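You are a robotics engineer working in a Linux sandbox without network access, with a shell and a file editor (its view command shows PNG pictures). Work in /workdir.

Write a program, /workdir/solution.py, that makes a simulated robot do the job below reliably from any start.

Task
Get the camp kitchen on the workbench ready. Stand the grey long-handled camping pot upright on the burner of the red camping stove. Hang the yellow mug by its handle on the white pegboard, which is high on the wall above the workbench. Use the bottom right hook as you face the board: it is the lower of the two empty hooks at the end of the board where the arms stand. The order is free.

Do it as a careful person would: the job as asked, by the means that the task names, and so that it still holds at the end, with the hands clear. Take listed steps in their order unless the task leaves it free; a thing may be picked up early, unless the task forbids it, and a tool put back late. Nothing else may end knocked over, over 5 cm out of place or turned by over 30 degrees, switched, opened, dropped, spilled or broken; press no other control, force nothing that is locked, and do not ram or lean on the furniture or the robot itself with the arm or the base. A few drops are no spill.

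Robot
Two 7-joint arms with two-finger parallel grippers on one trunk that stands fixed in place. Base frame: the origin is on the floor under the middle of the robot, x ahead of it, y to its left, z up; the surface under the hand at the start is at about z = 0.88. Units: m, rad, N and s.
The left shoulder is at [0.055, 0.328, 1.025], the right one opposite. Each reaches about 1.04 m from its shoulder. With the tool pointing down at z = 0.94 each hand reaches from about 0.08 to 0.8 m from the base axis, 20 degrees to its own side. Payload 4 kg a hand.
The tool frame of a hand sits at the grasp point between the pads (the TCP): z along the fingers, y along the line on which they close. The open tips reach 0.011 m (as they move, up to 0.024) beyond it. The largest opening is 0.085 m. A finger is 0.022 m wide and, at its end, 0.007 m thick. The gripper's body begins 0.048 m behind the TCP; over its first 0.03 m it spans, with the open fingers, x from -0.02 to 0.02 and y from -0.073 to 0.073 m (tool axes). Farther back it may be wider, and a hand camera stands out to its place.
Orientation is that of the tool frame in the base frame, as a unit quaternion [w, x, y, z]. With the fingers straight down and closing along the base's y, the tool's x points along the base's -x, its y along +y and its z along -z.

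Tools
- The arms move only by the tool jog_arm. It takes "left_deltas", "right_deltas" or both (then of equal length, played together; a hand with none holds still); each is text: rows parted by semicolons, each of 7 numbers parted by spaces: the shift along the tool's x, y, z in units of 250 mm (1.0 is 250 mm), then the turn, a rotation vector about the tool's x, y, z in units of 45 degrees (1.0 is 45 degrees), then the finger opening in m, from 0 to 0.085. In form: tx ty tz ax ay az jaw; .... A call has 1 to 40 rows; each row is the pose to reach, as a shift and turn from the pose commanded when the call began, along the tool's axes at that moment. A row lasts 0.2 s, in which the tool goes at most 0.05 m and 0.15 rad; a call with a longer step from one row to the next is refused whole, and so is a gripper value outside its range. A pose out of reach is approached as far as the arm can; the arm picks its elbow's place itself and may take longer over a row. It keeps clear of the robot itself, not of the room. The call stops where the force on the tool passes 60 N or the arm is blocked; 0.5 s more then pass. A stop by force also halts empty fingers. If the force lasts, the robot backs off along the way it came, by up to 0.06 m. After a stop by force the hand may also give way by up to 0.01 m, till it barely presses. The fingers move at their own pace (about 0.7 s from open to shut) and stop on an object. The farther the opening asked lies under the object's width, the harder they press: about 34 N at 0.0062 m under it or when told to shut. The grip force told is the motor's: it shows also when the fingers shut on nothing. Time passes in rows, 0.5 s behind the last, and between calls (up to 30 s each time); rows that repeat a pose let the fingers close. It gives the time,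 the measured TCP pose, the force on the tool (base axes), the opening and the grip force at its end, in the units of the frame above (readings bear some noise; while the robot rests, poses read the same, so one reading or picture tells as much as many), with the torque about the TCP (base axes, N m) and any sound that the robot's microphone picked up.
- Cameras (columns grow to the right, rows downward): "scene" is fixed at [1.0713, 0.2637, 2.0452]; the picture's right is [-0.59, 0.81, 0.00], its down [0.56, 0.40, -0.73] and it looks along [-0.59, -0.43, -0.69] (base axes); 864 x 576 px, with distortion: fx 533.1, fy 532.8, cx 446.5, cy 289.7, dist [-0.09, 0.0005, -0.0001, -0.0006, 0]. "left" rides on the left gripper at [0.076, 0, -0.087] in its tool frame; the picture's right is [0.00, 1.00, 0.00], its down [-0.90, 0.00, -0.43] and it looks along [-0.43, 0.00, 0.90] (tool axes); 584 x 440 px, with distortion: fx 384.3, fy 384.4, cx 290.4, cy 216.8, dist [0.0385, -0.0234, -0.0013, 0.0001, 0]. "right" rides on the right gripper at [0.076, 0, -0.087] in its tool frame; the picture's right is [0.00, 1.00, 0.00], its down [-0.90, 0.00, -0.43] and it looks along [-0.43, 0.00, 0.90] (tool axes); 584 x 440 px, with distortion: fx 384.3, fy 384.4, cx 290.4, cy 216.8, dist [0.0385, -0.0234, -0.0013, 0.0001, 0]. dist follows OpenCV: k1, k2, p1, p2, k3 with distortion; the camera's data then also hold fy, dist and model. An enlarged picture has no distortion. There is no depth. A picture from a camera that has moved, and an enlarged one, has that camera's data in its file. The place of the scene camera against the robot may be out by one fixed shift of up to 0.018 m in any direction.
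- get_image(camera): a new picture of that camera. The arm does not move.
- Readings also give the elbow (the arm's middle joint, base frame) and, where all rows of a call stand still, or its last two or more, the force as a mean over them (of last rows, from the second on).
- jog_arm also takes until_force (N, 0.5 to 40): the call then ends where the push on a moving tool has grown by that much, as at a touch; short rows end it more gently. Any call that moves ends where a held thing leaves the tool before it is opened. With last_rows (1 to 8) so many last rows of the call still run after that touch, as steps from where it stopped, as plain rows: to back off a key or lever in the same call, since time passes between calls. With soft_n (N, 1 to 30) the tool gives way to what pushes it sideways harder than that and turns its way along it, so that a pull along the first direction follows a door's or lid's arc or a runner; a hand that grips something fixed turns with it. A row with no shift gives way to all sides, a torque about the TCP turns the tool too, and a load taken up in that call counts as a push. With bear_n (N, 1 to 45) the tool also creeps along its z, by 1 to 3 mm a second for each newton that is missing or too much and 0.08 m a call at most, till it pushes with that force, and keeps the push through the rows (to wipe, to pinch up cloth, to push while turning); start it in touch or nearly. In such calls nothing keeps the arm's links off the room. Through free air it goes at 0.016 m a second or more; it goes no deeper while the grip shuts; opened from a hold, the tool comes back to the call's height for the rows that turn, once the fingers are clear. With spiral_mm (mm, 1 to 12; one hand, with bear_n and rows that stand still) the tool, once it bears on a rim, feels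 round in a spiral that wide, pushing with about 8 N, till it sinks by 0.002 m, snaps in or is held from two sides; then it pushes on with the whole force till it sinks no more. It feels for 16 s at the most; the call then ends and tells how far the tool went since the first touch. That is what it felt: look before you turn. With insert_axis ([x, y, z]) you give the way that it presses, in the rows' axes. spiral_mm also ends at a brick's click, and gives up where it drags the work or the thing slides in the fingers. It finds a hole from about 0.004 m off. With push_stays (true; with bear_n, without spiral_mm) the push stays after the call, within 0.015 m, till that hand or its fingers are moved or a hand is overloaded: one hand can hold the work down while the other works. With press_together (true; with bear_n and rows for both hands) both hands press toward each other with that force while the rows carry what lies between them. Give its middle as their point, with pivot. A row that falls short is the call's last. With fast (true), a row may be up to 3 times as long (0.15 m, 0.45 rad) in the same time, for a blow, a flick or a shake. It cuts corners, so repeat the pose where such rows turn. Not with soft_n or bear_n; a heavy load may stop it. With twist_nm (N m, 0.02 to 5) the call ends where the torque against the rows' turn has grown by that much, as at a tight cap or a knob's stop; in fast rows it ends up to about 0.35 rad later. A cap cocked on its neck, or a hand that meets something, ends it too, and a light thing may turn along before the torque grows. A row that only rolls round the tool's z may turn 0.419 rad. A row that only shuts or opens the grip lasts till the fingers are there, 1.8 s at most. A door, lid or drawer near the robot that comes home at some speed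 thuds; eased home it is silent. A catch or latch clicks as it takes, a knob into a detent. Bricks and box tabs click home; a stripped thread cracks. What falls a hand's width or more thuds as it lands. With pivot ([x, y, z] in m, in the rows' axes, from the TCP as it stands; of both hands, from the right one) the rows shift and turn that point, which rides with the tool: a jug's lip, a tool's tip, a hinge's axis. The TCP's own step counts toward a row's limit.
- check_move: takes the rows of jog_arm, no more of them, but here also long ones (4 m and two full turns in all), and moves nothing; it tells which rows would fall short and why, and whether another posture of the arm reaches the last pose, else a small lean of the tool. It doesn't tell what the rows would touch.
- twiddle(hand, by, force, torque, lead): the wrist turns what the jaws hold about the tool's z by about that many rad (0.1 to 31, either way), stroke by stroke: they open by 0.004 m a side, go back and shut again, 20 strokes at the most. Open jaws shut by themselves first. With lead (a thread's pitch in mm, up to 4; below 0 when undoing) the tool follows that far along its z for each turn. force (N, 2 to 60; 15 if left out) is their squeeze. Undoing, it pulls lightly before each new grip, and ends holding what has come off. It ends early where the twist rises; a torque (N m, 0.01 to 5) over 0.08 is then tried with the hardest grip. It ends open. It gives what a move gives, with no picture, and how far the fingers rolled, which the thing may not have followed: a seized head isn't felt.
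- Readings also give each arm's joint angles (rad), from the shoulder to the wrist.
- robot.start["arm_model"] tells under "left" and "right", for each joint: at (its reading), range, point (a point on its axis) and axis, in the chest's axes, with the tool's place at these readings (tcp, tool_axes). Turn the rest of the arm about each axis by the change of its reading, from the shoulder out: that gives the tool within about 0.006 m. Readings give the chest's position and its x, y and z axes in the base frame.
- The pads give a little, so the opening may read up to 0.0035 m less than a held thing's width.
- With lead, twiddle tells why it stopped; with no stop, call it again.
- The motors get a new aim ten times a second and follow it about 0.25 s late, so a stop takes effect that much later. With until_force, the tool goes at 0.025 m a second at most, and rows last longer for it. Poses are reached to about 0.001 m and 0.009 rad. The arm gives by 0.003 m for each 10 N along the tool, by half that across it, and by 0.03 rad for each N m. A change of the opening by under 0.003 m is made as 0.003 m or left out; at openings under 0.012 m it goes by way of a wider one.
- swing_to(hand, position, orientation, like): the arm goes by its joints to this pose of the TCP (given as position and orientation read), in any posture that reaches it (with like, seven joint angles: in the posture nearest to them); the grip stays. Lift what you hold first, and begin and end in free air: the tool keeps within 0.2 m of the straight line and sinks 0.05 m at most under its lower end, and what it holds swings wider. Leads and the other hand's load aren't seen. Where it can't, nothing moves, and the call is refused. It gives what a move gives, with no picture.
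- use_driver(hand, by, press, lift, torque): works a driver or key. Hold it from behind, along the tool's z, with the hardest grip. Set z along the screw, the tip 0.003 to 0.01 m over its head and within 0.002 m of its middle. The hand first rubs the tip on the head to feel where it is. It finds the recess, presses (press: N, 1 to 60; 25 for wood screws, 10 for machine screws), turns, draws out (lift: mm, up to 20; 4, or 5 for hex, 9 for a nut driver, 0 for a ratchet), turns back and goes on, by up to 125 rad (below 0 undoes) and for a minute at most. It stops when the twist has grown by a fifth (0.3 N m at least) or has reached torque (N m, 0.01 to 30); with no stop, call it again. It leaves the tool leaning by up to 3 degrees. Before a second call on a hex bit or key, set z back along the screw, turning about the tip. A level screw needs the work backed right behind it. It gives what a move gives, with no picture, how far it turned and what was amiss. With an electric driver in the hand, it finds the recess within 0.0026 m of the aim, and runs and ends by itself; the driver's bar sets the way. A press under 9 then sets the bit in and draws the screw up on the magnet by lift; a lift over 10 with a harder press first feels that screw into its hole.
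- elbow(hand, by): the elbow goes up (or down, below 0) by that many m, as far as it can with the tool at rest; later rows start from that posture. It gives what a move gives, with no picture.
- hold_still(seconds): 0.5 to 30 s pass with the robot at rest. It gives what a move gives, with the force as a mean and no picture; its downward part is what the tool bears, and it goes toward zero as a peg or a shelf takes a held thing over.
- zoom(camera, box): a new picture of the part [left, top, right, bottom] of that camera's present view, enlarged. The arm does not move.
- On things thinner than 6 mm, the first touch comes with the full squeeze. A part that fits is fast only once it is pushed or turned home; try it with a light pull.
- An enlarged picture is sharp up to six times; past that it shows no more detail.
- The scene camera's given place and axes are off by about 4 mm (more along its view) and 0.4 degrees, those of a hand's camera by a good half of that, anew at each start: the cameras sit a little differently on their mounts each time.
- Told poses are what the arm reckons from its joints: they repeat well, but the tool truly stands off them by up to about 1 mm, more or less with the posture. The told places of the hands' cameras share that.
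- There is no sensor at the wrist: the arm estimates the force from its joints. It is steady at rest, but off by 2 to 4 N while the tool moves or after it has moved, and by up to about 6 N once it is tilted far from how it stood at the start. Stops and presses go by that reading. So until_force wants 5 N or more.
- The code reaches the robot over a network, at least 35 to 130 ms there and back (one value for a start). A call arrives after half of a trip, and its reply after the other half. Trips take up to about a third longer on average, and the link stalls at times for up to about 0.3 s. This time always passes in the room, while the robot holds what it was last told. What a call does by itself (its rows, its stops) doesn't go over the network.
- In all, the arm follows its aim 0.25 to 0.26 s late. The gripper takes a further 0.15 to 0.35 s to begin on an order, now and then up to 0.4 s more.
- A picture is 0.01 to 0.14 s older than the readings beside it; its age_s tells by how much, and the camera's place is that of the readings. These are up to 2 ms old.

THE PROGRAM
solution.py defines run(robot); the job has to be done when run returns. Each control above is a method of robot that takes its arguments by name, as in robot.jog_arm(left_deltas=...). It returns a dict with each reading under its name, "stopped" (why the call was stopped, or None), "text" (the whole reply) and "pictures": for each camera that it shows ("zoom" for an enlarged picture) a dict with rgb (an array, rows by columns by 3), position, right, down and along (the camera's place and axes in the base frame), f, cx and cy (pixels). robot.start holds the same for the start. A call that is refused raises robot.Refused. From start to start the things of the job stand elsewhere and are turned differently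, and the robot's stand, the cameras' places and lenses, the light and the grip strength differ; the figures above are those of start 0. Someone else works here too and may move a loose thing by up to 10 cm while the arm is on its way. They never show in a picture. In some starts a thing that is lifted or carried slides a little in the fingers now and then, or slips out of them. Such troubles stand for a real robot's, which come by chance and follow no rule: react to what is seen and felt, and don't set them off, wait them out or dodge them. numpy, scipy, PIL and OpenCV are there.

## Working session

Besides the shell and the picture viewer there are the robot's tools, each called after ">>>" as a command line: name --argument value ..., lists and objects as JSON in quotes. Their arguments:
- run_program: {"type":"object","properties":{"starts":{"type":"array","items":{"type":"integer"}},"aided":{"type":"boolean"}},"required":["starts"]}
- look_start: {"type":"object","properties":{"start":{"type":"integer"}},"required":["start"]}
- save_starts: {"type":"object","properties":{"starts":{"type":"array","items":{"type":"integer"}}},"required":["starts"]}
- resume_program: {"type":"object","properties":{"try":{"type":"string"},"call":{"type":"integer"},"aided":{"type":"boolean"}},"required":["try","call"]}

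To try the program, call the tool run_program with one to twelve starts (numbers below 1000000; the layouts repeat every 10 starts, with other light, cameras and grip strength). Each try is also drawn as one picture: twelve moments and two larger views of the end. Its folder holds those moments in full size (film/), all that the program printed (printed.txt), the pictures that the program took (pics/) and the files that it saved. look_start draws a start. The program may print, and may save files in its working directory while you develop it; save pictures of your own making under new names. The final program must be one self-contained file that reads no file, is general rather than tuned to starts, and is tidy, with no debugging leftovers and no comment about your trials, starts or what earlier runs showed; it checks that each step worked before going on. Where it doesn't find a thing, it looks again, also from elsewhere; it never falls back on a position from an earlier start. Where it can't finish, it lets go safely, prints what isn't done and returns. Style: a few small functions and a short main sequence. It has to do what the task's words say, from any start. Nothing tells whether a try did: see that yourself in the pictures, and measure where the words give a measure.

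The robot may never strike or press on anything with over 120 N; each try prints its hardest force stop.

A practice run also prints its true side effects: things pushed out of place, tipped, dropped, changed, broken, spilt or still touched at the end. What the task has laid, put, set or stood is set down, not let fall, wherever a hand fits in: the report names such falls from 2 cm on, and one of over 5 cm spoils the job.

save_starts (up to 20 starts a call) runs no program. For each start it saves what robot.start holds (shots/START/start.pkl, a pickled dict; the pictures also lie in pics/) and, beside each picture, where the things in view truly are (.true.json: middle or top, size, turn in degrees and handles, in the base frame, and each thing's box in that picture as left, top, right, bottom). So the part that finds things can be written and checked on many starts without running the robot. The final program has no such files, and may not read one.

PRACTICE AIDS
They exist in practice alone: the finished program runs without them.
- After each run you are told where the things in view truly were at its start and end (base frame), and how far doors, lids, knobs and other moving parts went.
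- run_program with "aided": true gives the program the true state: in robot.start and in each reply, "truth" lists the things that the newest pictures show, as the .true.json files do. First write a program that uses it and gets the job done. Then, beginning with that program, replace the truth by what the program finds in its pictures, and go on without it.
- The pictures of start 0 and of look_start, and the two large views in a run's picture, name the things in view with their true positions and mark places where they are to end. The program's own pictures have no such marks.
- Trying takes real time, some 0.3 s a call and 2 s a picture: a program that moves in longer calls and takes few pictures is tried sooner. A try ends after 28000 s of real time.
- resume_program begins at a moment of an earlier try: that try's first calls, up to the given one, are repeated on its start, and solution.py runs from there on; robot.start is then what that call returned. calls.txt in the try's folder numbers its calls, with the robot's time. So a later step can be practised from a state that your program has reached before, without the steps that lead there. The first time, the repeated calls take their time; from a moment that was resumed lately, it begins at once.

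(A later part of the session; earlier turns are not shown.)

```bash
cd /workdir; wc -l dev/*.py; cat dev/build.sh; cat dev/geo.py dev/vis.py
```

```text
   167 dev/arm.py
    20 dev/c1.py
    16 dev/c2.py
    23 dev/c3.py
    16 dev/c4.py
   769 dev/core.py
    17 dev/data.py
    62 dev/dbg.py
    24 dev/e1.py
    69 dev/e2.py
    21 dev/e3.py
    63 dev/e4.py
   167 dev/e5.py
   149 dev/e5b.py
    17 dev/e6.py
    34 dev/f1.py
    38 dev/f2.py
    43 dev/f3.py
    42 dev/f4.py
    51 dev/f5.py
     4 dev/f6.py
     3 dev/f7.py
    90 dev/fake.py
    63 dev/geo.py
     8 dev/grid.py
    12 dev/h1.py
    13 dev/h2.py
   329 dev/job.py
    21 dev/k1.py
    23 dev/k2.py
    20 dev/k3.py
    41 dev/kin.py
    87 dev/lib.py
     9 dev/mont.py
    19 dev/post.py
    10 dev/show.py
    13 dev/slips.py
     8 dev/t1.py
     9 dev/t10.py
    14 dev/t11.py
    23 dev/t12.py
    12 dev/t13.py
     9 dev/t2.py
    11 dev/t3.py
    29 dev/t4.py
    17 dev/t5.py
    33 dev/t6.py
    18 dev/t7.py
    14 dev/t8.py
    27 dev/tj.py
    21 dev/tri.py
     7 dev/tri2.py
    28 dev/tv.py
    45 dev/v0.py
   210 dev/vis.py
  3108 total
#!/bin/sh
cd /workdir/dev; cat geo.py vis.py arm.py job.py > core.py
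if [ "$1" = final ]; then cp core.py ../solution.py; else cat core.py dbg.py > ../solution.py; fi
python3 -m py_compile ../solution.py; wc -l core.py
import itertools

import cv2
import numpy as np
from numpy.linalg import inv, norm
from scipy.optimize import minimize
from scipy.spatial.transform import Rotation

X, Y, Z = np.eye(3)
BENCH = 0.88


# ---------------------------------------------------------------- geometry

def frame(z, x):
    """The rotation with this z axis whose x axis lies nearest to x."""
    z = z / norm(z)
    y = np.cross(z, x)
    y = y / norm(y)
    return np.column_stack([np.cross(y, z), y, z])


def pose(position=(0, 0, 0), rotation=np.eye(3)):
    T = np.eye(4)
    T[:3, :3], T[:3, 3] = rotation, position
    return T


def turn(axis, degrees):
    return pose(rotation=Rotation.from_rotvec(np.radians(degrees) * axis).as_matrix())


def placed(T, points):
    return np.asarray(points) @ T[:3, :3].T + T[:3, 3]


def heading(T):
    return np.degrees(np.arctan2(T[1, 0], T[0, 0]))


def tilt(T):
    return np.degrees(np.arccos(np.clip(T[2, 2], -1, 1)))


def apart(A, B):
    """Distance in m and angle in degrees between two poses."""
    return norm(A[:3, 3] - B[:3, 3]), np.degrees(Rotation.from_matrix(A[:3, :3].T @ B[:3, :3]).magnitude())


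def grid(xs, ys, zs):
    return np.stack(np.meshgrid(xs, ys, zs), -1).reshape(-1, 3)


def ring(radius, height, count=40):
    a = np.arange(count) * 2 * np.pi / count
    return np.column_stack([radius * np.cos(a), radius * np.sin(a), np.full(count, height)])


def tube(path, radius):
    """Convex pieces of a round bar that follows a path."""
    path = np.array(path, float)
    return [np.vstack([placed(pose(end, frame(b - a, X + 2 * Y + Z)), ring(radius, 0, 10)) for end in (a, b)])
            for a, b in zip(path, path[1:])]


# ---------------------------------------------------------------- what things look like

def yellow(r, g, b):
    return (g - b - 0.7 * abs(r - g - 0.2) - 0.4) / 0.35


def warm(r, g, b):
    return (r - b - np.percentile(r - b, 20) - 0.08) / 0.1


def grey(r, g, b):
    return (0.62 - abs(r - b - 0.05) - np.maximum(r - 2 * g + b, 0)) / 0.5


def not_red(r, g, b):
    return (0.45 + abs(g - b) - (r - g)) / 0.4


def thin_and_dark(r, g, b):
    return cv2.morphologyEx(g, cv2.MORPH_BLACKHAT, np.ones((25, 25))) / 0.16 - 0.1


def wood(r, g, b):
    return np.float32((abs(r - g - 0.2) < 0.22) & (g - b > 0.1))


def dark(r, g, b):
    return (5.1 - r) / 1.0


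class Thing:
    """A shape made of convex pieces, with the colour test that sets it off from its surroundings."""

    def __init__(self, cue, pieces, inside=None, outside=None, opening=None, heights=(BENCH,), falls=()):
        self.cue, self.opening = cue, opening
        self.inside, self.outside = inside, outside  # sample points for a quick search
        self.heights, self.falls = heights, list(falls)  # where its origin may be, and how it may lie
        self.points = np.vstack(pieces)
        self.cuts = np.cumsum([len(piece) for piece in pieces])[:-1]
        self.middle = pieces[0].mean(0)


MUG_HANDLE = np.array([(40, 0, 77.5), (57, 0, 77.5), (67, 0, 73.5), (71.3, 0, 64),
                       (71.3, 0, 40), (68, 0, 30.5), (60, 0, 25), (40, 0, 20)]) / 1000
MUG = Thing(yellow, [np.vstack([ring(0.036, 0), ring(0.0403, 0.008), ring(0.0412, 0.095)])] + tube(MUG_HANDLE, 0.0053),
            inside=np.vstack([ring(0.037, z, 12) for z in (0.02, 0.055, 0.09)]), outside=ring(0.1, 0.05, 12),
            opening=ring(0.037, 0.095),
            falls=[pose(0.095 * Z) @ turn(X, 180)]
            + [pose(0.041 * Z) @ turn(Z, a) @ turn(Y, 90) @ pose(-0.048 * Z) for a in range(0, 360, 45)])
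MUG_BY_WALL = Thing(warm, [np.vstack([ring(0.0375, 0), ring(0.04, 0.008), ring(0.04, 0.095)])] + tube(MUG_HANDLE, 0.0053),
                    opening=MUG.opening)
POT = Thing(grey, [ring(0.0698, 0.08)] + tube([(0.07, 0, 0.07), (0.18, 0, 0.079)], 0.0065),
            inside=np.vstack([ring(0.06, 0.08, 24), ring(0.03, 0.08, 8)]), outside=ring(0.083, 0.08, 24),
            heights=(BENCH, BENCH + 0.05, BENCH + 0.1),
            falls=[turn(Z, a) @ pose(0.03 * Z) @ turn(Y, 35) for a in range(0, 360, 90)])
POT_BULK = Thing(grey, [np.vstack([ring(0.075, 0), ring(0.075, 0.083)])] + tube([(0.07, 0, 0.07), (0.18, 0, 0.079)], 0.01))
BURNER = Thing(not_red, [ring(0.035, -0.019)]
               + [placed(turn(Z, a), grid([0.041, 0.0995], [-0.002, 0.002], [-0.027, -0.002])) for a in range(0, 360, 60)],
               inside=ring(0.02, -0.019, 8), outside=np.vstack([ring(0.06, -0.027, 13), ring(0.1, -0.027, 13)]),
               heights=(BENCH + 0.103,))
PRONG = np.array([(0, 0, 0), (0, -0.009, -0.0176), (0, -0.089, -0.021)])
WIRE = np.array([a + (b - a) * s for a, b in zip(PRONG, PRONG[1:]) for s in (0.1, 0.3, 0.5, 0.7, 0.9)])
HOOK = Thing(thin_and_dark, tube(PRONG + 0.011 * X, 0.0024) + tube(PRONG - 0.011 * X, 0.0024),
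             inside=np.vstack([WIRE + x * X for x in (-0.011, 0.011)]),
             outside=np.vstack([WIRE[1::2] + x * X for x in (-0.02, 0, 0.02)]))


def fingers(opening, margin=0.0):
    """The two fingers in the tool frame, fattened by a margin."""
    half, tip = opening / 2, 0.0227 - 0.013 * (opening / 0.085) ** 2 + margin
    pad = grid([-0.0096 - margin, 0.0096 + margin], [half - margin, half + 0.0077 + margin], [tip - 0.037, tip])
    back = grid([-0.0098 - margin, 0.0098 + margin], [half + 0.004, half + 0.0118 + margin], [tip - 0.04, tip - 0.009])
    link = grid([-0.014, 0.014], [half, half + 0.04], [tip - 0.07, tip - 0.037])
    return Thing(dark, [piece * (1, side, 1) for side in (1, -1) for piece in (pad, back, link)[:3 if margin else 2]])


# ---------------------------------------------------------------- finding things in pictures

class View:
    """An undistorted picture, placed in the frame that `frame_change` takes the base frame to."""

    def __init__(self, picture, frame_change=pose()):
        f = picture["f"]
        self.K = np.array([[f, 0, picture["cx"]], [0, picture.get("fy", f), picture["cy"]], [0, 0, 1]])
        self.eye = placed(frame_change, picture["position"])
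        self.axes = frame_change[:3, :3] @ np.column_stack([picture[axis] for axis in ("right", "down", "along")])
        dist = np.array(picture.get("dist", np.zeros(5)))
        maps = cv2.initUndistortRectifyMap(self.K, dist, None, self.K, picture["rgb"].shape[1::-1], cv2.CV_32FC1)
        rgb = cv2.remap(np.float32(picture["rgb"]), *maps, cv2.INTER_LINEAR, borderMode=cv2.BORDER_REPLICATE)
        self.logs = cv2.split(np.log(cv2.GaussianBlur(rgb, (0, 0), 0.6) + 0.1 * rgb.mean()))
        self.clear = cv2.remap(np.ones(rgb.shape[:2], np.float32), *maps, cv2.INTER_NEAREST)

    def project(self, points):
        q = (points - self.eye) @ (self.axes @ self.K.T)
        return q[..., :2] / np.maximum(q[..., 2:], 0.01)

    def pixels_per_metre(self, point):
        return self.K[0, 0] / norm(point - self.eye)

    def sample(self, image, points):
        """The image's values where the points show; 0 outside of it."""
        u, v = np.rint(self.project(points)).astype(int).T
        rows, columns = image.shape
        return image[v % rows, u % columns] * ((u >= 0) & (u < columns) & (v >= 0) & (v < rows))

    def evidence(self, cue):
        return np.clip(cue(*self.logs), 0, 1) * self.clear

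    def contrast(self, image, sigma):
        around, weight = (cv2.GaussianBlur(a, (0, 0), sigma) for a in (image * self.clear, self.clear))
        return (image - around / (weight + 1e-6)) * self.clear

    def paint(self, thing, T):
        """The pixels that would pass the thing's colour test if it had the pose T."""
        mask = np.zeros(self.clear.shape, np.uint8)
        for piece in np.split(np.int32(16 * self.project(placed(T, thing.points))), thing.cuts):
            cv2.fillConvexPoly(mask, cv2.convexHull(piece), 1, shift=4)
        if thing.opening is not None and (self.eye - T[:3, 3]) @ T[:3, 2] > thing.opening[0, 2]:
            cv2.fillConvexPoly(mask, np.int32(16 * self.project(placed(T, thing.opening))), 0, shift=4)
        return mask

    def without(self, thing, T):
        """Leaves out of account what a known thing covers."""
        self.clear *= 1 - self.paint(thing, T)
        return self


class Match:
    """How well a thing's outline agrees with some views, for edges about `width` m wide."""

    def __init__(self, thing, views, near, width):
        self.thing, self.views = thing, views
        self.scales = [view.pixels_per_metre(near) for view in views]
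        self.sigmas = [max(width * scale, 2.5) for scale in self.scales]
        self.edges = [view.contrast(view.evidence(thing.cue), sigma) for view, sigma in zip(views, self.sigmas)]

    def score(self, T):
        masks = [view.paint(self.thing, T) for view in self.views]
        return sum(cv2.mean(edge, mask)[0] * cv2.countNonZero(mask) / (scale * sigma)
                   for edge, mask, scale, sigma in zip(self.edges, masks, self.scales, self.sigmas))

    def quality(self, T):
        """1 for a sharp, perfect match of the outline, about 0 for none."""
        ideal = sum(abs(view.contrast(np.float32(view.paint(self.thing, T)), sigma)).sum() / (scale * sigma)
                    for view, scale, sigma in zip(self.views, self.scales, self.sigmas))
        return 2 * self.score(T) / (ideal + 0.02)

    def spin(self, T):
        """The best turn of the thing about its own axis."""
        return max((T @ turn(Z, degrees) for degrees in range(0, 360, 4)), key=self.score)

    def climb(self, T, free, step):
        """The best pose near T; `free` picks from the shifts along x, y, z and the turns about them."""
        middle = placed(T, self.thing.middle)

        def nudged(values):
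            move = np.zeros(6)
            move[free] = values
            return pose(middle + move[:3], Rotation.from_rotvec(move[3:] / 0.1).as_matrix()) @ pose(-middle) @ T

        start = np.zeros(len(free))
        options = dict(initial_simplex=np.vstack([start, step * np.eye(len(free))]), xatol=abs(step) / 20, fatol=1)
        return nudged(minimize(lambda values: -self.score(nudged(values)), start, method="Nelder-Mead", options=options).x)


SLID, SLID_AND_TURNED, SHIFTED, UPRIGHT, ANYHOW = [0, 1], [0, 1, 5], [0, 1, 2], [0, 1, 2, 5], [0, 1, 2, 3, 4, 5]


def likely_places(thing, views, places, count):
    """The few places, well apart, where the thing's colour stands out most."""
    score = np.zeros(len(places))
    for view in views:
        image = cv2.GaussianBlur(view.evidence(thing.cue), (0, 0), 1)
        inside, outside, seen = (sum(view.sample(layer, places + point) for point in points) for layer, points in
                                 ((image, thing.inside), (image, thing.outside), (view.clear, thing.outside)))
        score += inside / len(thing.inside) - (outside + 1) / (seen + 1)
    for _ in range(count):
        best = places[score.argmax()]
        score[norm(places - best, axis=1) < 0.04] = -np.inf
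        yield best


def refine(thing, views, T, free, widths=(0.008, 0.003)):
    """A close fit from a fair guess, and its quality."""
    for width in widths:
        match = Match(thing, views, T[:3, 3], width)
        for step in (width, -width, width / 2):
            T = match.climb(T, free, step)
    return T, match.quality(T)


def search(thing, views, stances, free):
    """The best fit of a thing anywhere over the bench, starting from these stances, and its quality."""
    places = grid(np.arange(0.15, 1.05, 0.008), np.arange(-0.7, 0.3, 0.008), thing.heights)
    fits = []
    for place in likely_places(thing, views, places, 2):
        rough, close = (Match(thing, views, place, width) for width in (0.015, 0.006))
        poses = [rough.climb(rough.spin(pose(place) @ stance), SLID_AND_TURNED, 0.015) for stance in stances]
        poses = [close.climb(close.spin(close.climb(T, free, 0.008)), free, 0.006) for T in poses]
        fits.append(refine(thing, views, close.spin(max(poses, key=close.score)), free, (0.003,)))
    return max(fits, key=lambda fit: fit[1])


def recognise(thing, views):
    """A thing's pose and the fit's quality; it counts as standing unless a fallen pose fits clearly better."""
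    standing = search(thing, views, [pose()], UPRIGHT)
    fallen = search(thing, views, [pose()] + thing.falls, ANYHOW) if thing.falls else standing
    return fallen if tilt(fallen[0]) > 8 and fallen[1] > 1.1 * standing[1] else standing
```

```bash
cd /workdir; cat dev/arm.py
```

```text
# ---------------------------------------------------------------- the right arm

OPEN = 0.085
GOOD_FIT = 0.3
GLARE = np.log(250)
CLUTTER_TOP = BENCH + 0.135
HOVER = BENCH + 0.24
SHOULDER = np.array([0.055, -0.328, 1.025])
UPPER_ARM, FOREARM, HAND = 0.421, 0.314, 0.309
JOINT_LIMITS = np.array([2.99, 2.14, 2.99, 2.47, 2.99, 1.98, 2.99])
HAND_POINTS = np.vstack([grid([-0.012, 0.012], [-0.056, 0.056], [0.012]), grid([-0.022, 0.022], [-0.076, 0.076], [-0.035, -0.07]),
                         ring(0.05, -0.11, 8), ring(0.05, -0.17, 8), ring(0.055, -0.24, 8),
                         grid([0.098], [-0.025, 0.025], [-0.08]), grid([0.095], [-0.05, 0.05], [-0.135])])


class Setback(Exception):
    """A step went wrong in a way that a new look and a new try may mend."""


class Lost(Setback):
    """The held thing has left the fingers."""


def hand(azimuth, lean, roll=180):
    """The tool pointing down, leant towards an azimuth; the camera is on top, or below with roll 0."""
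    return turn(Z, azimuth) @ turn(Y, 180 - lean) @ turn(Z, roll)


def aimed(attitude, point, distance):
    """The tool pose from which the hand camera sees a point in the middle of its picture."""
    return pose(point) @ attitude @ pose(-np.array([0.076, 0, -0.087]) - distance * np.array([-0.43, 0, 0.9]))


def backed(T, distance):
    return T @ pose(-distance * Z)


def raised(T, height):
    return pose(height * Z) @ T


def hovering(T):
    """The pose lifted clear of the things on the bench, and drawn in a little if the arm's reach asks for that."""
    T = raised(T, max(HOVER - T[2, 3], 0))
    wrist = backed(T, HAND)[:3, 3] - SHOULDER
    excess = np.clip(1.15 * (norm(wrist) - 0.715), 0, 0.08)
    return pose(-excess * wrist * (1, 1, 0) / norm(wrist[:2])) @ T


def between(A, B, step, angle):
    """Poses on the straight way from A to B, at most a step in m and an angle in rad apart."""
    shift, twist = B[:3, 3] - A[:3, 3], Rotation.from_matrix(A[:3, :3].T @ B[:3, :3]).as_rotvec()
    count = int(max(norm(shift) / step, norm(twist) / angle)) + 1
    return [pose(A[:3, 3] + s * shift, A[:3, :3] @ Rotation.from_rotvec(s * twist).as_matrix())
            for s in np.arange(1, count + 1) / count]


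def posture(T):
    """Joint angles for a tool pose with the elbow up and away from the wall, or None if it is out of reach."""
    wrist = backed(T, HAND)[:3, 3] - SHOULDER
    cosine = (wrist @ wrist - UPPER_ARM ** 2 - FOREARM ** 2) / (2 * UPPER_ARM * FOREARM)
    if abs(cosine) > 0.96:
        return None
    bend = np.degrees(np.arccos(cosine))
    rise = np.degrees(np.arctan2(FOREARM * np.sqrt(1 - cosine ** 2), UPPER_ARM + FOREARM * cosine))
    for swivel in (50, 40, 60, 30, 70):
        upper = pose(rotation=frame(wrist, -Z)) @ turn(Z, -swivel) @ turn(Y, -rise)
        a, b, c = euler(turn(Z, 180) @ upper @ turn(Z, 180))
        d, e, f = euler(inv(upper @ turn(Y, bend)) @ T @ turn(Z, 180))
        angles = np.array([a, -b, -c, np.radians(bend), -d, e, -f])
        if np.all(abs(angles) < JOINT_LIMITS):
            return angles
    return None


def euler(T):
    """A rotation as turns about z, y and z."""
    return np.arctan2(T[1, 2], T[0, 2]), np.radians(tilt(T)), np.arctan2(T[2, 1], -T[2, 0])


class Arm:
    """Moves the right arm, watches what it holds and remembers where its camera saw clutter."""

    def __init__(self, robot):
        self.robot = robot
        self.jaw, self.held_width = OPEN, 0.0
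        self.camera_shift = np.zeros(3)
        self.surveys, self.blocked = [], []
        self.note(robot.start)

    def note(self, reply):
        """Takes in a reply's readings, and tells whether the move was cut short."""
        w, x, y, z = reply["right_orientation"]
        self.tool = pose(reply["right_position"], Rotation.from_quat([x, y, z, w]).as_matrix())
        self.width, self.joints = reply["right_width"], reply["right_joint angles"]
        stopped = reply.get("stopped") or ""
        if self.held_width and (self.width < 0.6 * self.held_width or "left the tool" in stopped):
            self.held_width = 0.0
            raise Lost("it slipped out of the fingers")
        return bool(stopped)

    def glide(self, *waypoints, step=0.03, angle=0.12, **options):
        """Goes straight through the waypoints, and tells whether it was stopped on the way."""
        path = [T for A, B in zip((self.tool,) + waypoints, waypoints) for T in between(A, B, step, angle)]
        for first in range(0, len(path), 40):
            moves = [inv(self.tool) @ T for T in path[first:first + 40]]
            rows = [[*move[:3, 3] / 0.25, *Rotation.from_matrix(move[:3, :3]).as_rotvec() / (np.pi / 4), self.jaw] for move in moves]
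            text = ";".join(" ".join("%.5f" % value for value in row) for row in rows)
            if self.note(self.robot.jog_arm(right_deltas=text, **options)):
                return True
        return False

    def swing(self, goal):
        """Goes through free air in short swings, each of which sets the elbow anew."""
        for T in between(self.tool, goal, 0.25, np.inf):
            x, y, z, w = Rotation.from_matrix(T[:3, :3]).as_quat()
            like = self.joints if posture(T) is None else posture(T).tolist()
            try:
                reply = self.robot.swing_to(hand="right", position=T[:3, 3].tolist(), orientation=[w, x, y, z], like=like)
                stopped = self.note(reply)
            except self.robot.Refused:
                half_roll = turn(Z, np.degrees(self.joints[6] - like[6]) / 2)
                stopped = self.glide(self.tool @ half_roll, T)
            if stopped:
                break
        if np.any(np.greater(apart(self.tool, goal), (0.015, 5))):
            raise Setback("the arm did not get there")

    def open(self, jaw=OPEN):
        self.jaw, self.held_width = jaw, 0.0
        self.glide(self.tool)

    def shut(self, narrowest, widest):
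        self.jaw = 0.0
        self.glide(self.tool)
        if not narrowest < self.width < widest:
            raise Setback("the fingers did not close on it")
        self.held_width = self.width

    def picture(self, box=None):
        if box is None:
            return self.robot.get_image(camera="right")["pictures"]["right"]
        return self.robot.zoom(camera="right", box=box)["pictures"]["zoom"]

    def view(self, picture, frame_change=pose()):
        """A picture from where the hand is, with the camera's place corrected and the fingers left out."""
        view = View(picture, frame_change @ pose(self.tool[:3, :3] @ self.camera_shift))
        return view.without(fingers(self.width, 0.004), frame_change @ self.tool)

    def look(self):
        return self.view(self.picture())

    def survey(self, view):
        """Notes where a view shows wood (1), something else (-1) or nothing to go by (0)."""
        bare = cv2.morphologyEx(view.evidence(wood), cv2.MORPH_OPEN, np.ones((15, 15)))
        self.surveys.append((view, np.where(view.logs[1] > GLARE, bare, 2 * bare - view.clear)))

    def crowding(self, T):
        """How much of the hand, at this pose, lies over places that were never seen bare but seen taken."""
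        points = placed(T, HAND_POINTS)
        if points[:, 2].min() < BENCH + 0.004:
            return np.inf
        ground = points * (1, 1, 0) + BENCH * Z
        seen = np.array([view.sample(signs, spots) for view, signs in self.surveys for spots in (points, ground)])
        return ((seen.max(0) < 1) & (seen.min(0) < 0)) @ np.where(points[:, 2] < CLUTTER_TOP, 1, 0.1)
```

```bash
cd /workdir; cat dev/job.py; cat dev/dbg.py; cat dev/sm.sh dev/lg.sh; cat dev/tj.py
```

```text
# ---------------------------------------------------------------- looking

WALL_SIDE = -0.44
REST = pose((0.45, -0.25, 1.15)) @ hand(0, 0)
BENCH_POINTS = [np.array([x, y, BENCH]) for x, y in ((0.42, -0.2), (0.55, -0.42), (0.72, -0.15), (0.55, 0), (0.3, -0.35))]
FACING_WALL = pose(rotation=frame(-X, Z)) @ hand(-50, 60, 0)
BELOW_WALL = pose((0.54, -0.3, 1.38)) @ turn(X, 20) @ FACING_WALL
WALL_VIEWS = [BELOW_WALL] + [pose(position) @ turn(Z, -10) @ turn(X, 25) @ FACING_WALL
                             for position in ((0.58, -0.38, 1.47), (0.54, -0.34, 1.54), (0.62, -0.3, 1.48))]


def viewpoints(point):
    """Reachable poses for a look at a point on the bench that keep off the wall; the steepest come first."""
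    leans = range(int(np.interp(point[0], (0.45, 0.75), (15, 45))), 70, 10)
    poses = [hovering(aimed(hand(azimuth, lean), point, 0.33)) for lean in leans for azimuth in (-35, -80, 10)]
    return [T for T in poses if posture(T) is not None and placed(T, HAND_POINTS)[:, 1].min() > WALL_SIDE]


def hunches(arm, thing, last):
    """Points worth a look: where the thing last was, where the scene camera sees it, then the whole bench."""
    if last is not None:
        yield last
    scene = View(arm.robot.get_image(camera="scene")["pictures"]["scene"])
    yield placed(search(thing, [scene], [pose()], SLID_AND_TURNED)[0], thing.middle)
    yield from BENCH_POINTS


def locate(arm, thing, last=None):
    """The pose of a thing on the bench, from two pictures taken from different sides."""
    for point in hunches(arm, thing, last):
        arm.swing(next(iter(viewpoints(point)), REST))
        views = [arm.look()]
        T, quality = recognise(thing, views)
        if quality > GOOD_FIT / 2:
            arm.swing(next((other for other in viewpoints(placed(T, thing.middle)) if apart(other, arm.tool)[1] > 28), REST))
            views.append(arm.look())
            T, quality = recognise(thing, views)
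            if quality > GOOD_FIT:
                for view in views:
                    arm.survey(view.without(thing, T))
                return T
    raise Setback("it was not to be seen on the bench")


def calibrate(arm, pictures):
    """Finds how far the hand camera is off its told place, from where the open fingertips show."""
    views = [View(picture, inv(tool)) for picture, tool in pictures]
    for view in views:
        view.clear[int(0.85 * len(view.clear)):] = 0
    T, quality = refine(fingers(arm.width), views, pose(), SHIFTED, (0.002, 0.001))
    if quality > GOOD_FIT and norm(T[:3, 3]) < 0.01:
        arm.camera_shift = -T[:3, 3]


def measure_hook(arm, guess):
    """The hook's pose from two close, enlarged pictures, and the fit's quality."""
    middle = placed(guess, (0, -0.037, -0.017))
    plain, enlarged = [], []
    for lean in (42, 8):
        arm.swing(aimed(turn(X, lean) @ FACING_WALL, middle, 0.24))
        picture = arm.picture()
        u, v = View(picture).project(middle).astype(int).tolist()
        plain.append((picture, arm.tool))
        enlarged.append((arm.picture([u - 120, v - 90, u + 120, v + 90]), arm.tool))
    arm.swing(BELOW_WALL)
    calibrate(arm, plain)
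    views = [View(picture, pose(tool[:3, :3] @ arm.camera_shift)) for picture, tool in enlarged]
    return refine(HOOK, views, guess, UPRIGHT)


def find_hook(arm):
    """The two-pronged hook at the near end of the pegboard; its origin lies between the prongs' tips."""
    places = grid(np.arange(0.45, 0.85, 0.004), np.arange(-0.72, -0.42, 0.005), np.arange(1.35, 1.7, 0.004))
    arm.swing(pose((0.52, -0.25, 1.2)) @ hand(-60, 50, 0))
    views = []
    for T in WALL_VIEWS:
        arm.swing(T)
        views.append(arm.look())
        if len(views) > 1:
            fits = [refine(HOOK, views, pose(place), SHIFTED, (0.003,)) for place in likely_places(HOOK, views, places, 3)]
            hook, quality = max(fits, key=lambda fit: fit[1])
            if quality > GOOD_FIT:
                hook, quality = measure_hook(arm, hook)
                if quality > 1.4 * GOOD_FIT:
                    return hook
    raise Setback("the hook was not to be seen")


def grip_now(arm, thing, grip, free):
    """The tool's pose in the held thing's frame as the camera shows it, since things slide in the fingers."""
    T, quality = refine(thing, [arm.view(arm.picture(), inv(arm.tool))], inv(grip), free)
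    return inv(T) if quality > GOOD_FIT else grip


# ---------------------------------------------------------------- taking and putting

def effort(arm, T):
    """How awkward a tool pose near the bench is; infinite if it cannot be reached from above."""
    before = backed(T, 0.08)
    crowding = arm.crowding(T) + arm.crowding(before) / 2
    if crowding == np.inf or any(posture(step) is None for step in (T, before, hovering(before), hovering(T))):
        return np.inf
    from_wall_side = max(T[1, 2], 0)
    tried = sum(apart(T, other)[1] < 12 for other in arm.blocked)
    return crowding + (180 - tilt(T)) / 20 + 20 * from_wall_side + 5 * tried


def take(arm, thing, T, grip, jaw, widths):
    """Closes in on a thing, looking again at each stage, and grips it; returns its pose."""
    arm.open(jaw)
    arm.swing(hovering(backed(T @ grip, 0.08)))
    for distance in (0.08, 0.035, 0):
        stopped = arm.glide(backed(T @ grip, distance), step=0.01, until_force=7)
        seen, quality = refine(thing, [arm.look()], T, SLID)
        if quality < GOOD_FIT or apart(seen, T)[0] > 0.01:
            raise Setback("it is not where it was")
        if stopped:
            arm.blocked.append(T @ grip)
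            raise Setback("something is in the hand's way")
        across = arm.tool[:3, 1]
        T = pose(across * (across @ (seen - T)[:3, 3])) @ T
    arm.shut(*widths)
    return T


def set_down(arm, goal):
    """Lowers the held thing until something bears it."""
    arm.glide(raised(goal, 0.012), step=0.02)
    for _ in range(3):
        arm.glide(raised(goal, -0.012), step=0.002, until_force=5)
        if arm.tool[2, 3] < goal[2, 3] + 0.006:
            break


def let_go(arm, jaw):
    """Opens the fingers, draws them back and rises clear of the bench."""
    arm.open(jaw)
    if arm.tool[2, 3] < HOVER - 0.01:
        clear = backed(arm.tool, 0.07)
        arm.glide(clear, hovering(clear), step=0.02)
    arm.open()


# ---------------------------------------------------------------- the pot

PINCH = 0.04
POT_GRIPS = [turn(Z, around) @ pose((0.0685, 0, 0.057)) @ hand(way, lean)
             for around in (36, -36, 72, -72) for way in (-90, 90) for lean in (0, 15, 30)]


def plan_pot(arm, pot, burner):
    """A pinch on the pot's wall, and the pot's pose on the burner, its handle as far from the aisle as can be."""
    options = []
    for rank, grip in enumerate(POT_GRIPS):
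        cost = effort(arm, pot @ grip) + rank / 8
        for degrees in range(170, -10, -20) if cost < np.inf else ():
            goal = pose(burner[:3, 3]) @ turn(Z, degrees)
            if posture(goal @ grip) is not None and posture(raised(goal, 0.04) @ grip) is not None:
                roll = abs(posture(goal @ grip) - posture(pot @ grip))[6]
                options.append((cost + (170 - degrees) / 30 + 50 * (roll > 2.4), grip, goal))
    if not options:
        raise Setback("it is out of reach")
    return min(options, key=lambda option: option[0])[1:]


def follow_burner(arm, pot, burner):
    """The burner's pose, at or near where it was, from a picture in which the pot may hide its middle."""
    views = [arm.look().without(POT_BULK, pot)]
    shifts = np.arange(-0.12, 0.12, 0.006)
    guesses = [pose(shift) @ burner for shift in grid(shifts, shifts, [0])]
    for guess in (burner, max(guesses, key=Match(BURNER, views, burner[:3, 3], 0.008).score)):
        seen, quality = refine(BURNER, views, guess, SLID)
        if quality > GOOD_FIT / 2:
            return seen
    return locate(arm, BURNER, burner[:3, 3])


def move_pot(arm, pot, burner):
    grip, goal = plan_pot(arm, pot, burner)
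    pot = take(arm, POT, pot, grip, PINCH, (0.001, 0.012))
    lifted = raised(pot, 0.015) @ grip
    arm.glide(lifted, step=0.005)
    clear = pose(-0.025 * pot[:3, 0] * (1, 1, 0)) @ lifted
    over = raised(goal, 0.03) @ grip
    halfway = pose(clear[:3, 3] * (1, 1, 0) + max(over[2, 3], clear[2, 3]) * Z, between(clear, over, 1, 0.3)[-3:][0][:3, :3])
    arm.glide(clear, halfway, over, step=0.025)
    grip = grip_now(arm, POT, grip, [0, 2, 3, 4])
    set_down(arm, goal @ grip)
    let_go(arm, PINCH)


def stand_pot(arm, bench_spots):
    """Stands the pot on the burner, and notes where on the bench it has left room."""
    burner, last = locate(arm, BURNER), None
    for _ in range(8):
        try:
            pot = locate(arm, POT, last)
            if norm(pot[:2, 3] - burner[:2, 3]) < 0.15:
                burner = follow_burner(arm, pot, burner)
                if tilt(pot) < 5 and apart(pot, burner)[0] < 0.015:
                    return
            bench_spots.append(pot)
            move_pot(arm, pot, burner)
        except Setback as setback:
            print("pot:", setback)
            let_go(arm, PINCH)
        last = arm.tool[:3, 3] * (1, 1, 0) + (BENCH + 0.1) * Z
    raise Setback("too many tries went wrong")


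# ---------------------------------------------------------------- the mug

HANDLE_BAR = np.array([0.0713, 0, 0.05])
HANG_GRIP = pose(0.075 * Z) @ hand(-50, 60, 0)
MUG_GRIPS = [pose(np.interp(lean, (65, 115), (0.075, 0.025)) * Z) @ hand(around, lean, roll)
             for around in range(-50, 51, 10) for lean in (20, 30, 35, 40, 45, 50, 60, 75, 90, 105, 120, 135) for roll in (0, 180)]
MUG_GRIPS += [pose(0.075 * Z) @ hand(around, lean, roll) for around in (130, 145, -145, -130) for lean in (20, 35, 50) for roll in (0, 180)]
THREADING = [(0.02, 0.026, 30), (-0.003, 0.017, 30), (-0.022, -0.001, 30), (-0.032, -0.001, 0)]


def plan_mug(arm, mug, spot):
    """The hanging grip and None if that can be had at once, or else a grip and a pose to put the mug in first."""
    if effort(arm, mug @ HANG_GRIP) < 6 and norm(mug[:2, 3] - spot[:2]) < 0.15:
        return HANG_GRIP, None
    goals = [(effort(arm, T @ HANG_GRIP) + abs(degrees + 30) / 10, T)
             for degrees in range(-180, 180, 15) for T in [pose(spot) @ turn(Z, degrees)]]
    goals = [(min(cost, 20), T) for cost, T in goals]
    if tilt(mug) > 45:
        lying = pose(spot + 0.041 * Z) @ pose(rotation=frame(mug[:3, 2] * (1, 1, 0) + 1e-6 * X, mug[:3, 0])) @ pose(-0.048 * Z)
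        goals += [(30, pose(spot) @ turn(Z, degrees) @ pose(-spot) @ lying) for degrees in range(0, 360, 30)]
    takes = sorted(((effort(arm, mug @ grip), grip) for grip in MUG_GRIPS), key=lambda option: option[0])
    options = []
    for cost, grip in itertools.takewhile(lambda option: option[0] < np.inf, takes[:60]):
        for goal_cost, goal in goals:
            total = cost + goal_cost + effort(arm, goal @ grip) / 2
            if total < np.inf:
                roll = abs(posture(goal @ grip) - posture(mug @ grip))[6]
                options.append((total + roll + 50 * (roll > 2.4), grip, goal))
    if not options:
        raise Setback("it is out of reach")
    return min(options, key=lambda option: option[0])[1:]


def carry_mug(arm, grip, goal):
    """Takes the held mug over the things on the bench and sets it down."""
    arm.glide(raised(arm.tool, 0.02), step=0.01)
    arm.glide(hovering(arm.tool))
    arm.swing(hovering(goal @ grip))
    set_down(arm, goal @ grip_now(arm, MUG, grip, [0, 2, 4]))
    let_go(arm, OPEN)


def at_hook(hook, out, up, lean):
    """The mug's pose with its handle's bar so far out from and above the prongs' tips."""
    return hook @ pose((0, out, up)) @ turn(X, lean) @ pose(rotation=frame(-X, Z)) @ pose(-HANDLE_BAR)


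def thread_mug(arm, hook):
    """Slips the held mug's handle over the prongs, and tells whether they then bear it."""
    grip = HANG_GRIP
    arm.swing(at_hook(hook, 0.05, 0.03, 30) @ grip)
    grip = grip_now(arm, MUG_BY_WALL, grip, [0, 2, 4])
    way = [at_hook(hook, 0.05, 0.03, 30) @ grip]
    arm.glide(way[0])
    for station in THREADING:
        if arm.glide(at_hook(hook, *station) @ grip, step=0.005, angle=0.06, until_force=6):
            break
        way.append(arm.tool)
    else:
        if arm.glide(raised(arm.tool, -0.02), step=0.001, until_force=5):
            return True
    arm.glide(*way[::-1], step=0.005, angle=0.06)
    return False


def hangs(arm, hook):
    """Whether the camera shows the mug with its handle over the prongs."""
    mug, quality = refine(MUG_BY_WALL, [arm.look()], at_hook(hook, -0.032, -0.012, 0), ANYHOW)
    return quality > GOOD_FIT and norm(placed(inv(hook) @ mug, MUG.middle) - (0, -0.04, -0.083)) < 0.035


def hook_mug(arm, hook):
    """Takes the held mug up and hangs it, or else puts it back."""
    start = arm.tool
    arm.glide(raised(start, 0.02), step=0.01)
    arm.glide(hovering(start))
    arm.swing(pose((0.55, -0.33, 1.4)) @ turn(X, 30) @ FACING_WALL)
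    if not any(thread_mug(arm, hook) for _ in range(3)):
        arm.swing(BELOW_WALL)
        arm.swing(hovering(start))
        set_down(arm, start)
        raise Setback("its handle did not go over the hook")
    arm.open()
    arm.glide(backed(arm.tool, 0.03), step=0.005)
    arm.glide(backed(arm.tool, 0.08), step=0.02)
    hung = hangs(arm, hook)
    arm.swing(BELOW_WALL)
    if not hung:
        raise Setback("it did not stay on the hook")


def hang_mug(arm, hook, spot):
    last = None
    for _ in range(12):
        try:
            mug = locate(arm, MUG, last)
            last = placed(mug, MUG.middle)
            grip, goal = plan_mug(arm, mug, spot)
            take(arm, MUG, mug, grip, OPEN, (0.074, 0.083))
            if goal is None:
                return hook_mug(arm, hook)
            carry_mug(arm, grip, goal)
            last = placed(goal, MUG.middle)
        except Setback as setback:
            print("mug:", setback)
            last = None if isinstance(setback, Lost) else last
            let_go(arm, OPEN)
    raise Setback("too many tries went wrong")


def run(robot):
    arm = Arm(robot)
    arm.swing(REST)
    hook = find_hook(arm)
    spots = []
    stand_pot(arm, spots)
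    hang_mug(arm, hook, placed(spots[0], 0.02 * X) * (1, 1, 0) + BENCH * Z)


# ================= practice wrapper (not part of the final program)
import pickle, sys, traceback, builtins
_run = run
_log = open("log.txt", "w")
_now = {"n": 0, "reply": None, "calls": 0}
def _say(*a):
    builtins.print(*a, file=_log, flush=True)
def _p(T):
    return "(%.4f %.4f %.4f y%.0f t%.0f)" % (*T[:3, 3], heading(T), tilt(T))
def _fmt(v):
    if isinstance(v, np.ndarray) and v.shape == (4, 4): return _p(v)
    if isinstance(v, tuple): return " ".join(map(_fmt, v))
    if isinstance(v, (float, np.floating)): return "%.2f" % v
    return str(v)
def _truth(r):
    return " ".join("%s%s y%s t%s" % (t["name"][-3:], t["centre"], t["yaw"], t["tilt"]) for t in r.get("truth") or [] if t["name"] in ("mug", "camping pot"))
class _Robot:
    def __init__(s, robot):
        s._r, s.start, s.Refused = robot, robot.start, robot.Refused
    def __getattr__(s, name):
        def call(**kw):
            who = [f.name for f in traceback.extract_stack()[:-1] if f.name not in ("call", "wrapped", "<genexpr>", "picture")][-2:]
            try:
                r = getattr(s._r, name)(**kw)
            except s.Refused as e:
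                _say("   REFUSED", name, who, e); raise
            _now["calls"] += 1
            if "right_orientation" in r:
                _now["reply"] = r
            q = _now["reply"] or s.start
            w, x, y, z = q["right_orientation"]
            tool = pose(q["right_position"], Rotation.from_quat([x, y, z, w]).as_matrix())
            if name in ("get_image", "zoom"):
                _now["n"] += 1
                pic = dict(r["pictures"]["zoom" if name == "zoom" else kw["camera"]])
                pic.update(truth=r.get("truth"), tool=(tool[:3, 3], tool[:3, :3]), width=q["right_width"])
                pickle.dump(pic, open("%02d_%s.pkl" % (_now["n"], "_".join(who)), "wb"))
                _say("   #%d pic %02d" % (_now["calls"], _now["n"]), *who, _truth(r))
            else:
                _say("   #%d t%.0f" % (_now["calls"], r["time_s"]), *who, _p(tool), "w", r["right_width"], "q", np.round(r["right_joint angles"], 1).tolist(), "F", r["right_contact_force"], _truth(r), ("STOP " + r["stopped"][:90]) if r["stopped"] else "")
            return r
        return call
def _trace(name):
    f = globals()[name]
    def wrapped(*a, **k):
        out = f(*a, **k)
        who = traceback.extract_stack()[-2].name
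        if not (name == "refine" and who in ("search", "<listcomp>")):
            _say(name, "in", who, "->", _fmt(out))
        return out
    globals()[name] = wrapped
for _n in ("refine", "recognise", "plan_pot", "plan_mug", "hangs", "thread_mug"):
    _trace(_n)
def print(*a):
    _say("PRINT", *a); builtins.print(*a)
def run(robot):
    try:
        _run(_Robot(robot))
    except Exception:
        _say(traceback.format_exc()); builtins.print(traceback.format_exc()[-300:])
#!/bin/sh
# summary of runs: setbacks, stops, refusals
for d in /workdir/runs/$1*; do echo "== $(basename $d) calls $(wc -l < $d/calls.txt)"; grep -n "PRINT\|Error\|REFUSED\|STOP\|$2" $d/log.txt | grep -v "set_down.*as much as" | sed 's/ F \[[^]]*\]//; s/ q \[[^]]*\]//; s/, /,/g; s/ w 0\./ w/; s/stopped in row//; s/(right hand)//; s/the force on the tool changed by as much as.*/touch/; s/it found no way.*//' | cut -c1-210; done
#!/bin/sh
# lg.sh run from to [q]
f=$(ls -d /workdir/runs/$1*)/log.txt
if [ "$4" = q ]; then sed -n "$2,$3p" $f | sed 's/ F \[[^]]*\]//; s/ pot\[.*t[0-9]* //; s/, /,/g' | cut -c1-170
else sed -n "$2,$3p" $f | sed 's/ F \[[^]]*\]//; s/ q \[[^]]*\]//; s/, /,/g; s/ w 0\./ w/' | cut -c1-190; fi
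import sys; sys.path.insert(0,'/workdir/dev')
from data import *
exec(open('/workdir/dev/core.py').read())
import re
np.set_printoptions(precision=2,suppress=True,linewidth=200)
def tile(ims,cols,w=480,out='/tmp/b.png'):
    ims=[cv2.resize(i,(w,w*3//4),interpolation=cv2.INTER_AREA) for i in ims]
    while len(ims)%cols: ims.append(ims[0]*0)
    cv2.imwrite(out,np.vstack([np.hstack(ims[i:i+cols]) for i in range(0,len(ims),cols)]))
class FakeArm(Arm):
    def __init__(s,d):
        s.jaw,s.held_width=OPEN,0; s.surveys,s.blocked=[],[]; s.d=d
        m=re.search(r'refine in calibrate -> \((\S+) (\S+) (\S+)',open(d+'/log.txt').read())
        s.camera_shift=-np.array([float(x) for x in m.groups()])
    def at(s,n):
        s.p=load(glob.glob(s.d+'/%02d_*.pkl'%n)[0]); s.tool=pose(*s.p['tool']); s.width=s.p['width']; return s
    def picture(s,box=None): return s.p
    def upto(s,n):
        for f in sorted(glob.glob(s.d+'/*_locate_look.pkl')):
            k=int(f.split('/')[-1].split('_')[0])
            if k<=n:
                v=s.at(k).look()
                for name,th in (('camping pot',POT),('mug',MUG)):
                    t=T(s.p,name)
                    if t and t['tilt']<3: o,y=upright(t); v.without(th,pose(o)@turn(Z,y))
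                s.survey(v)
        return s
```

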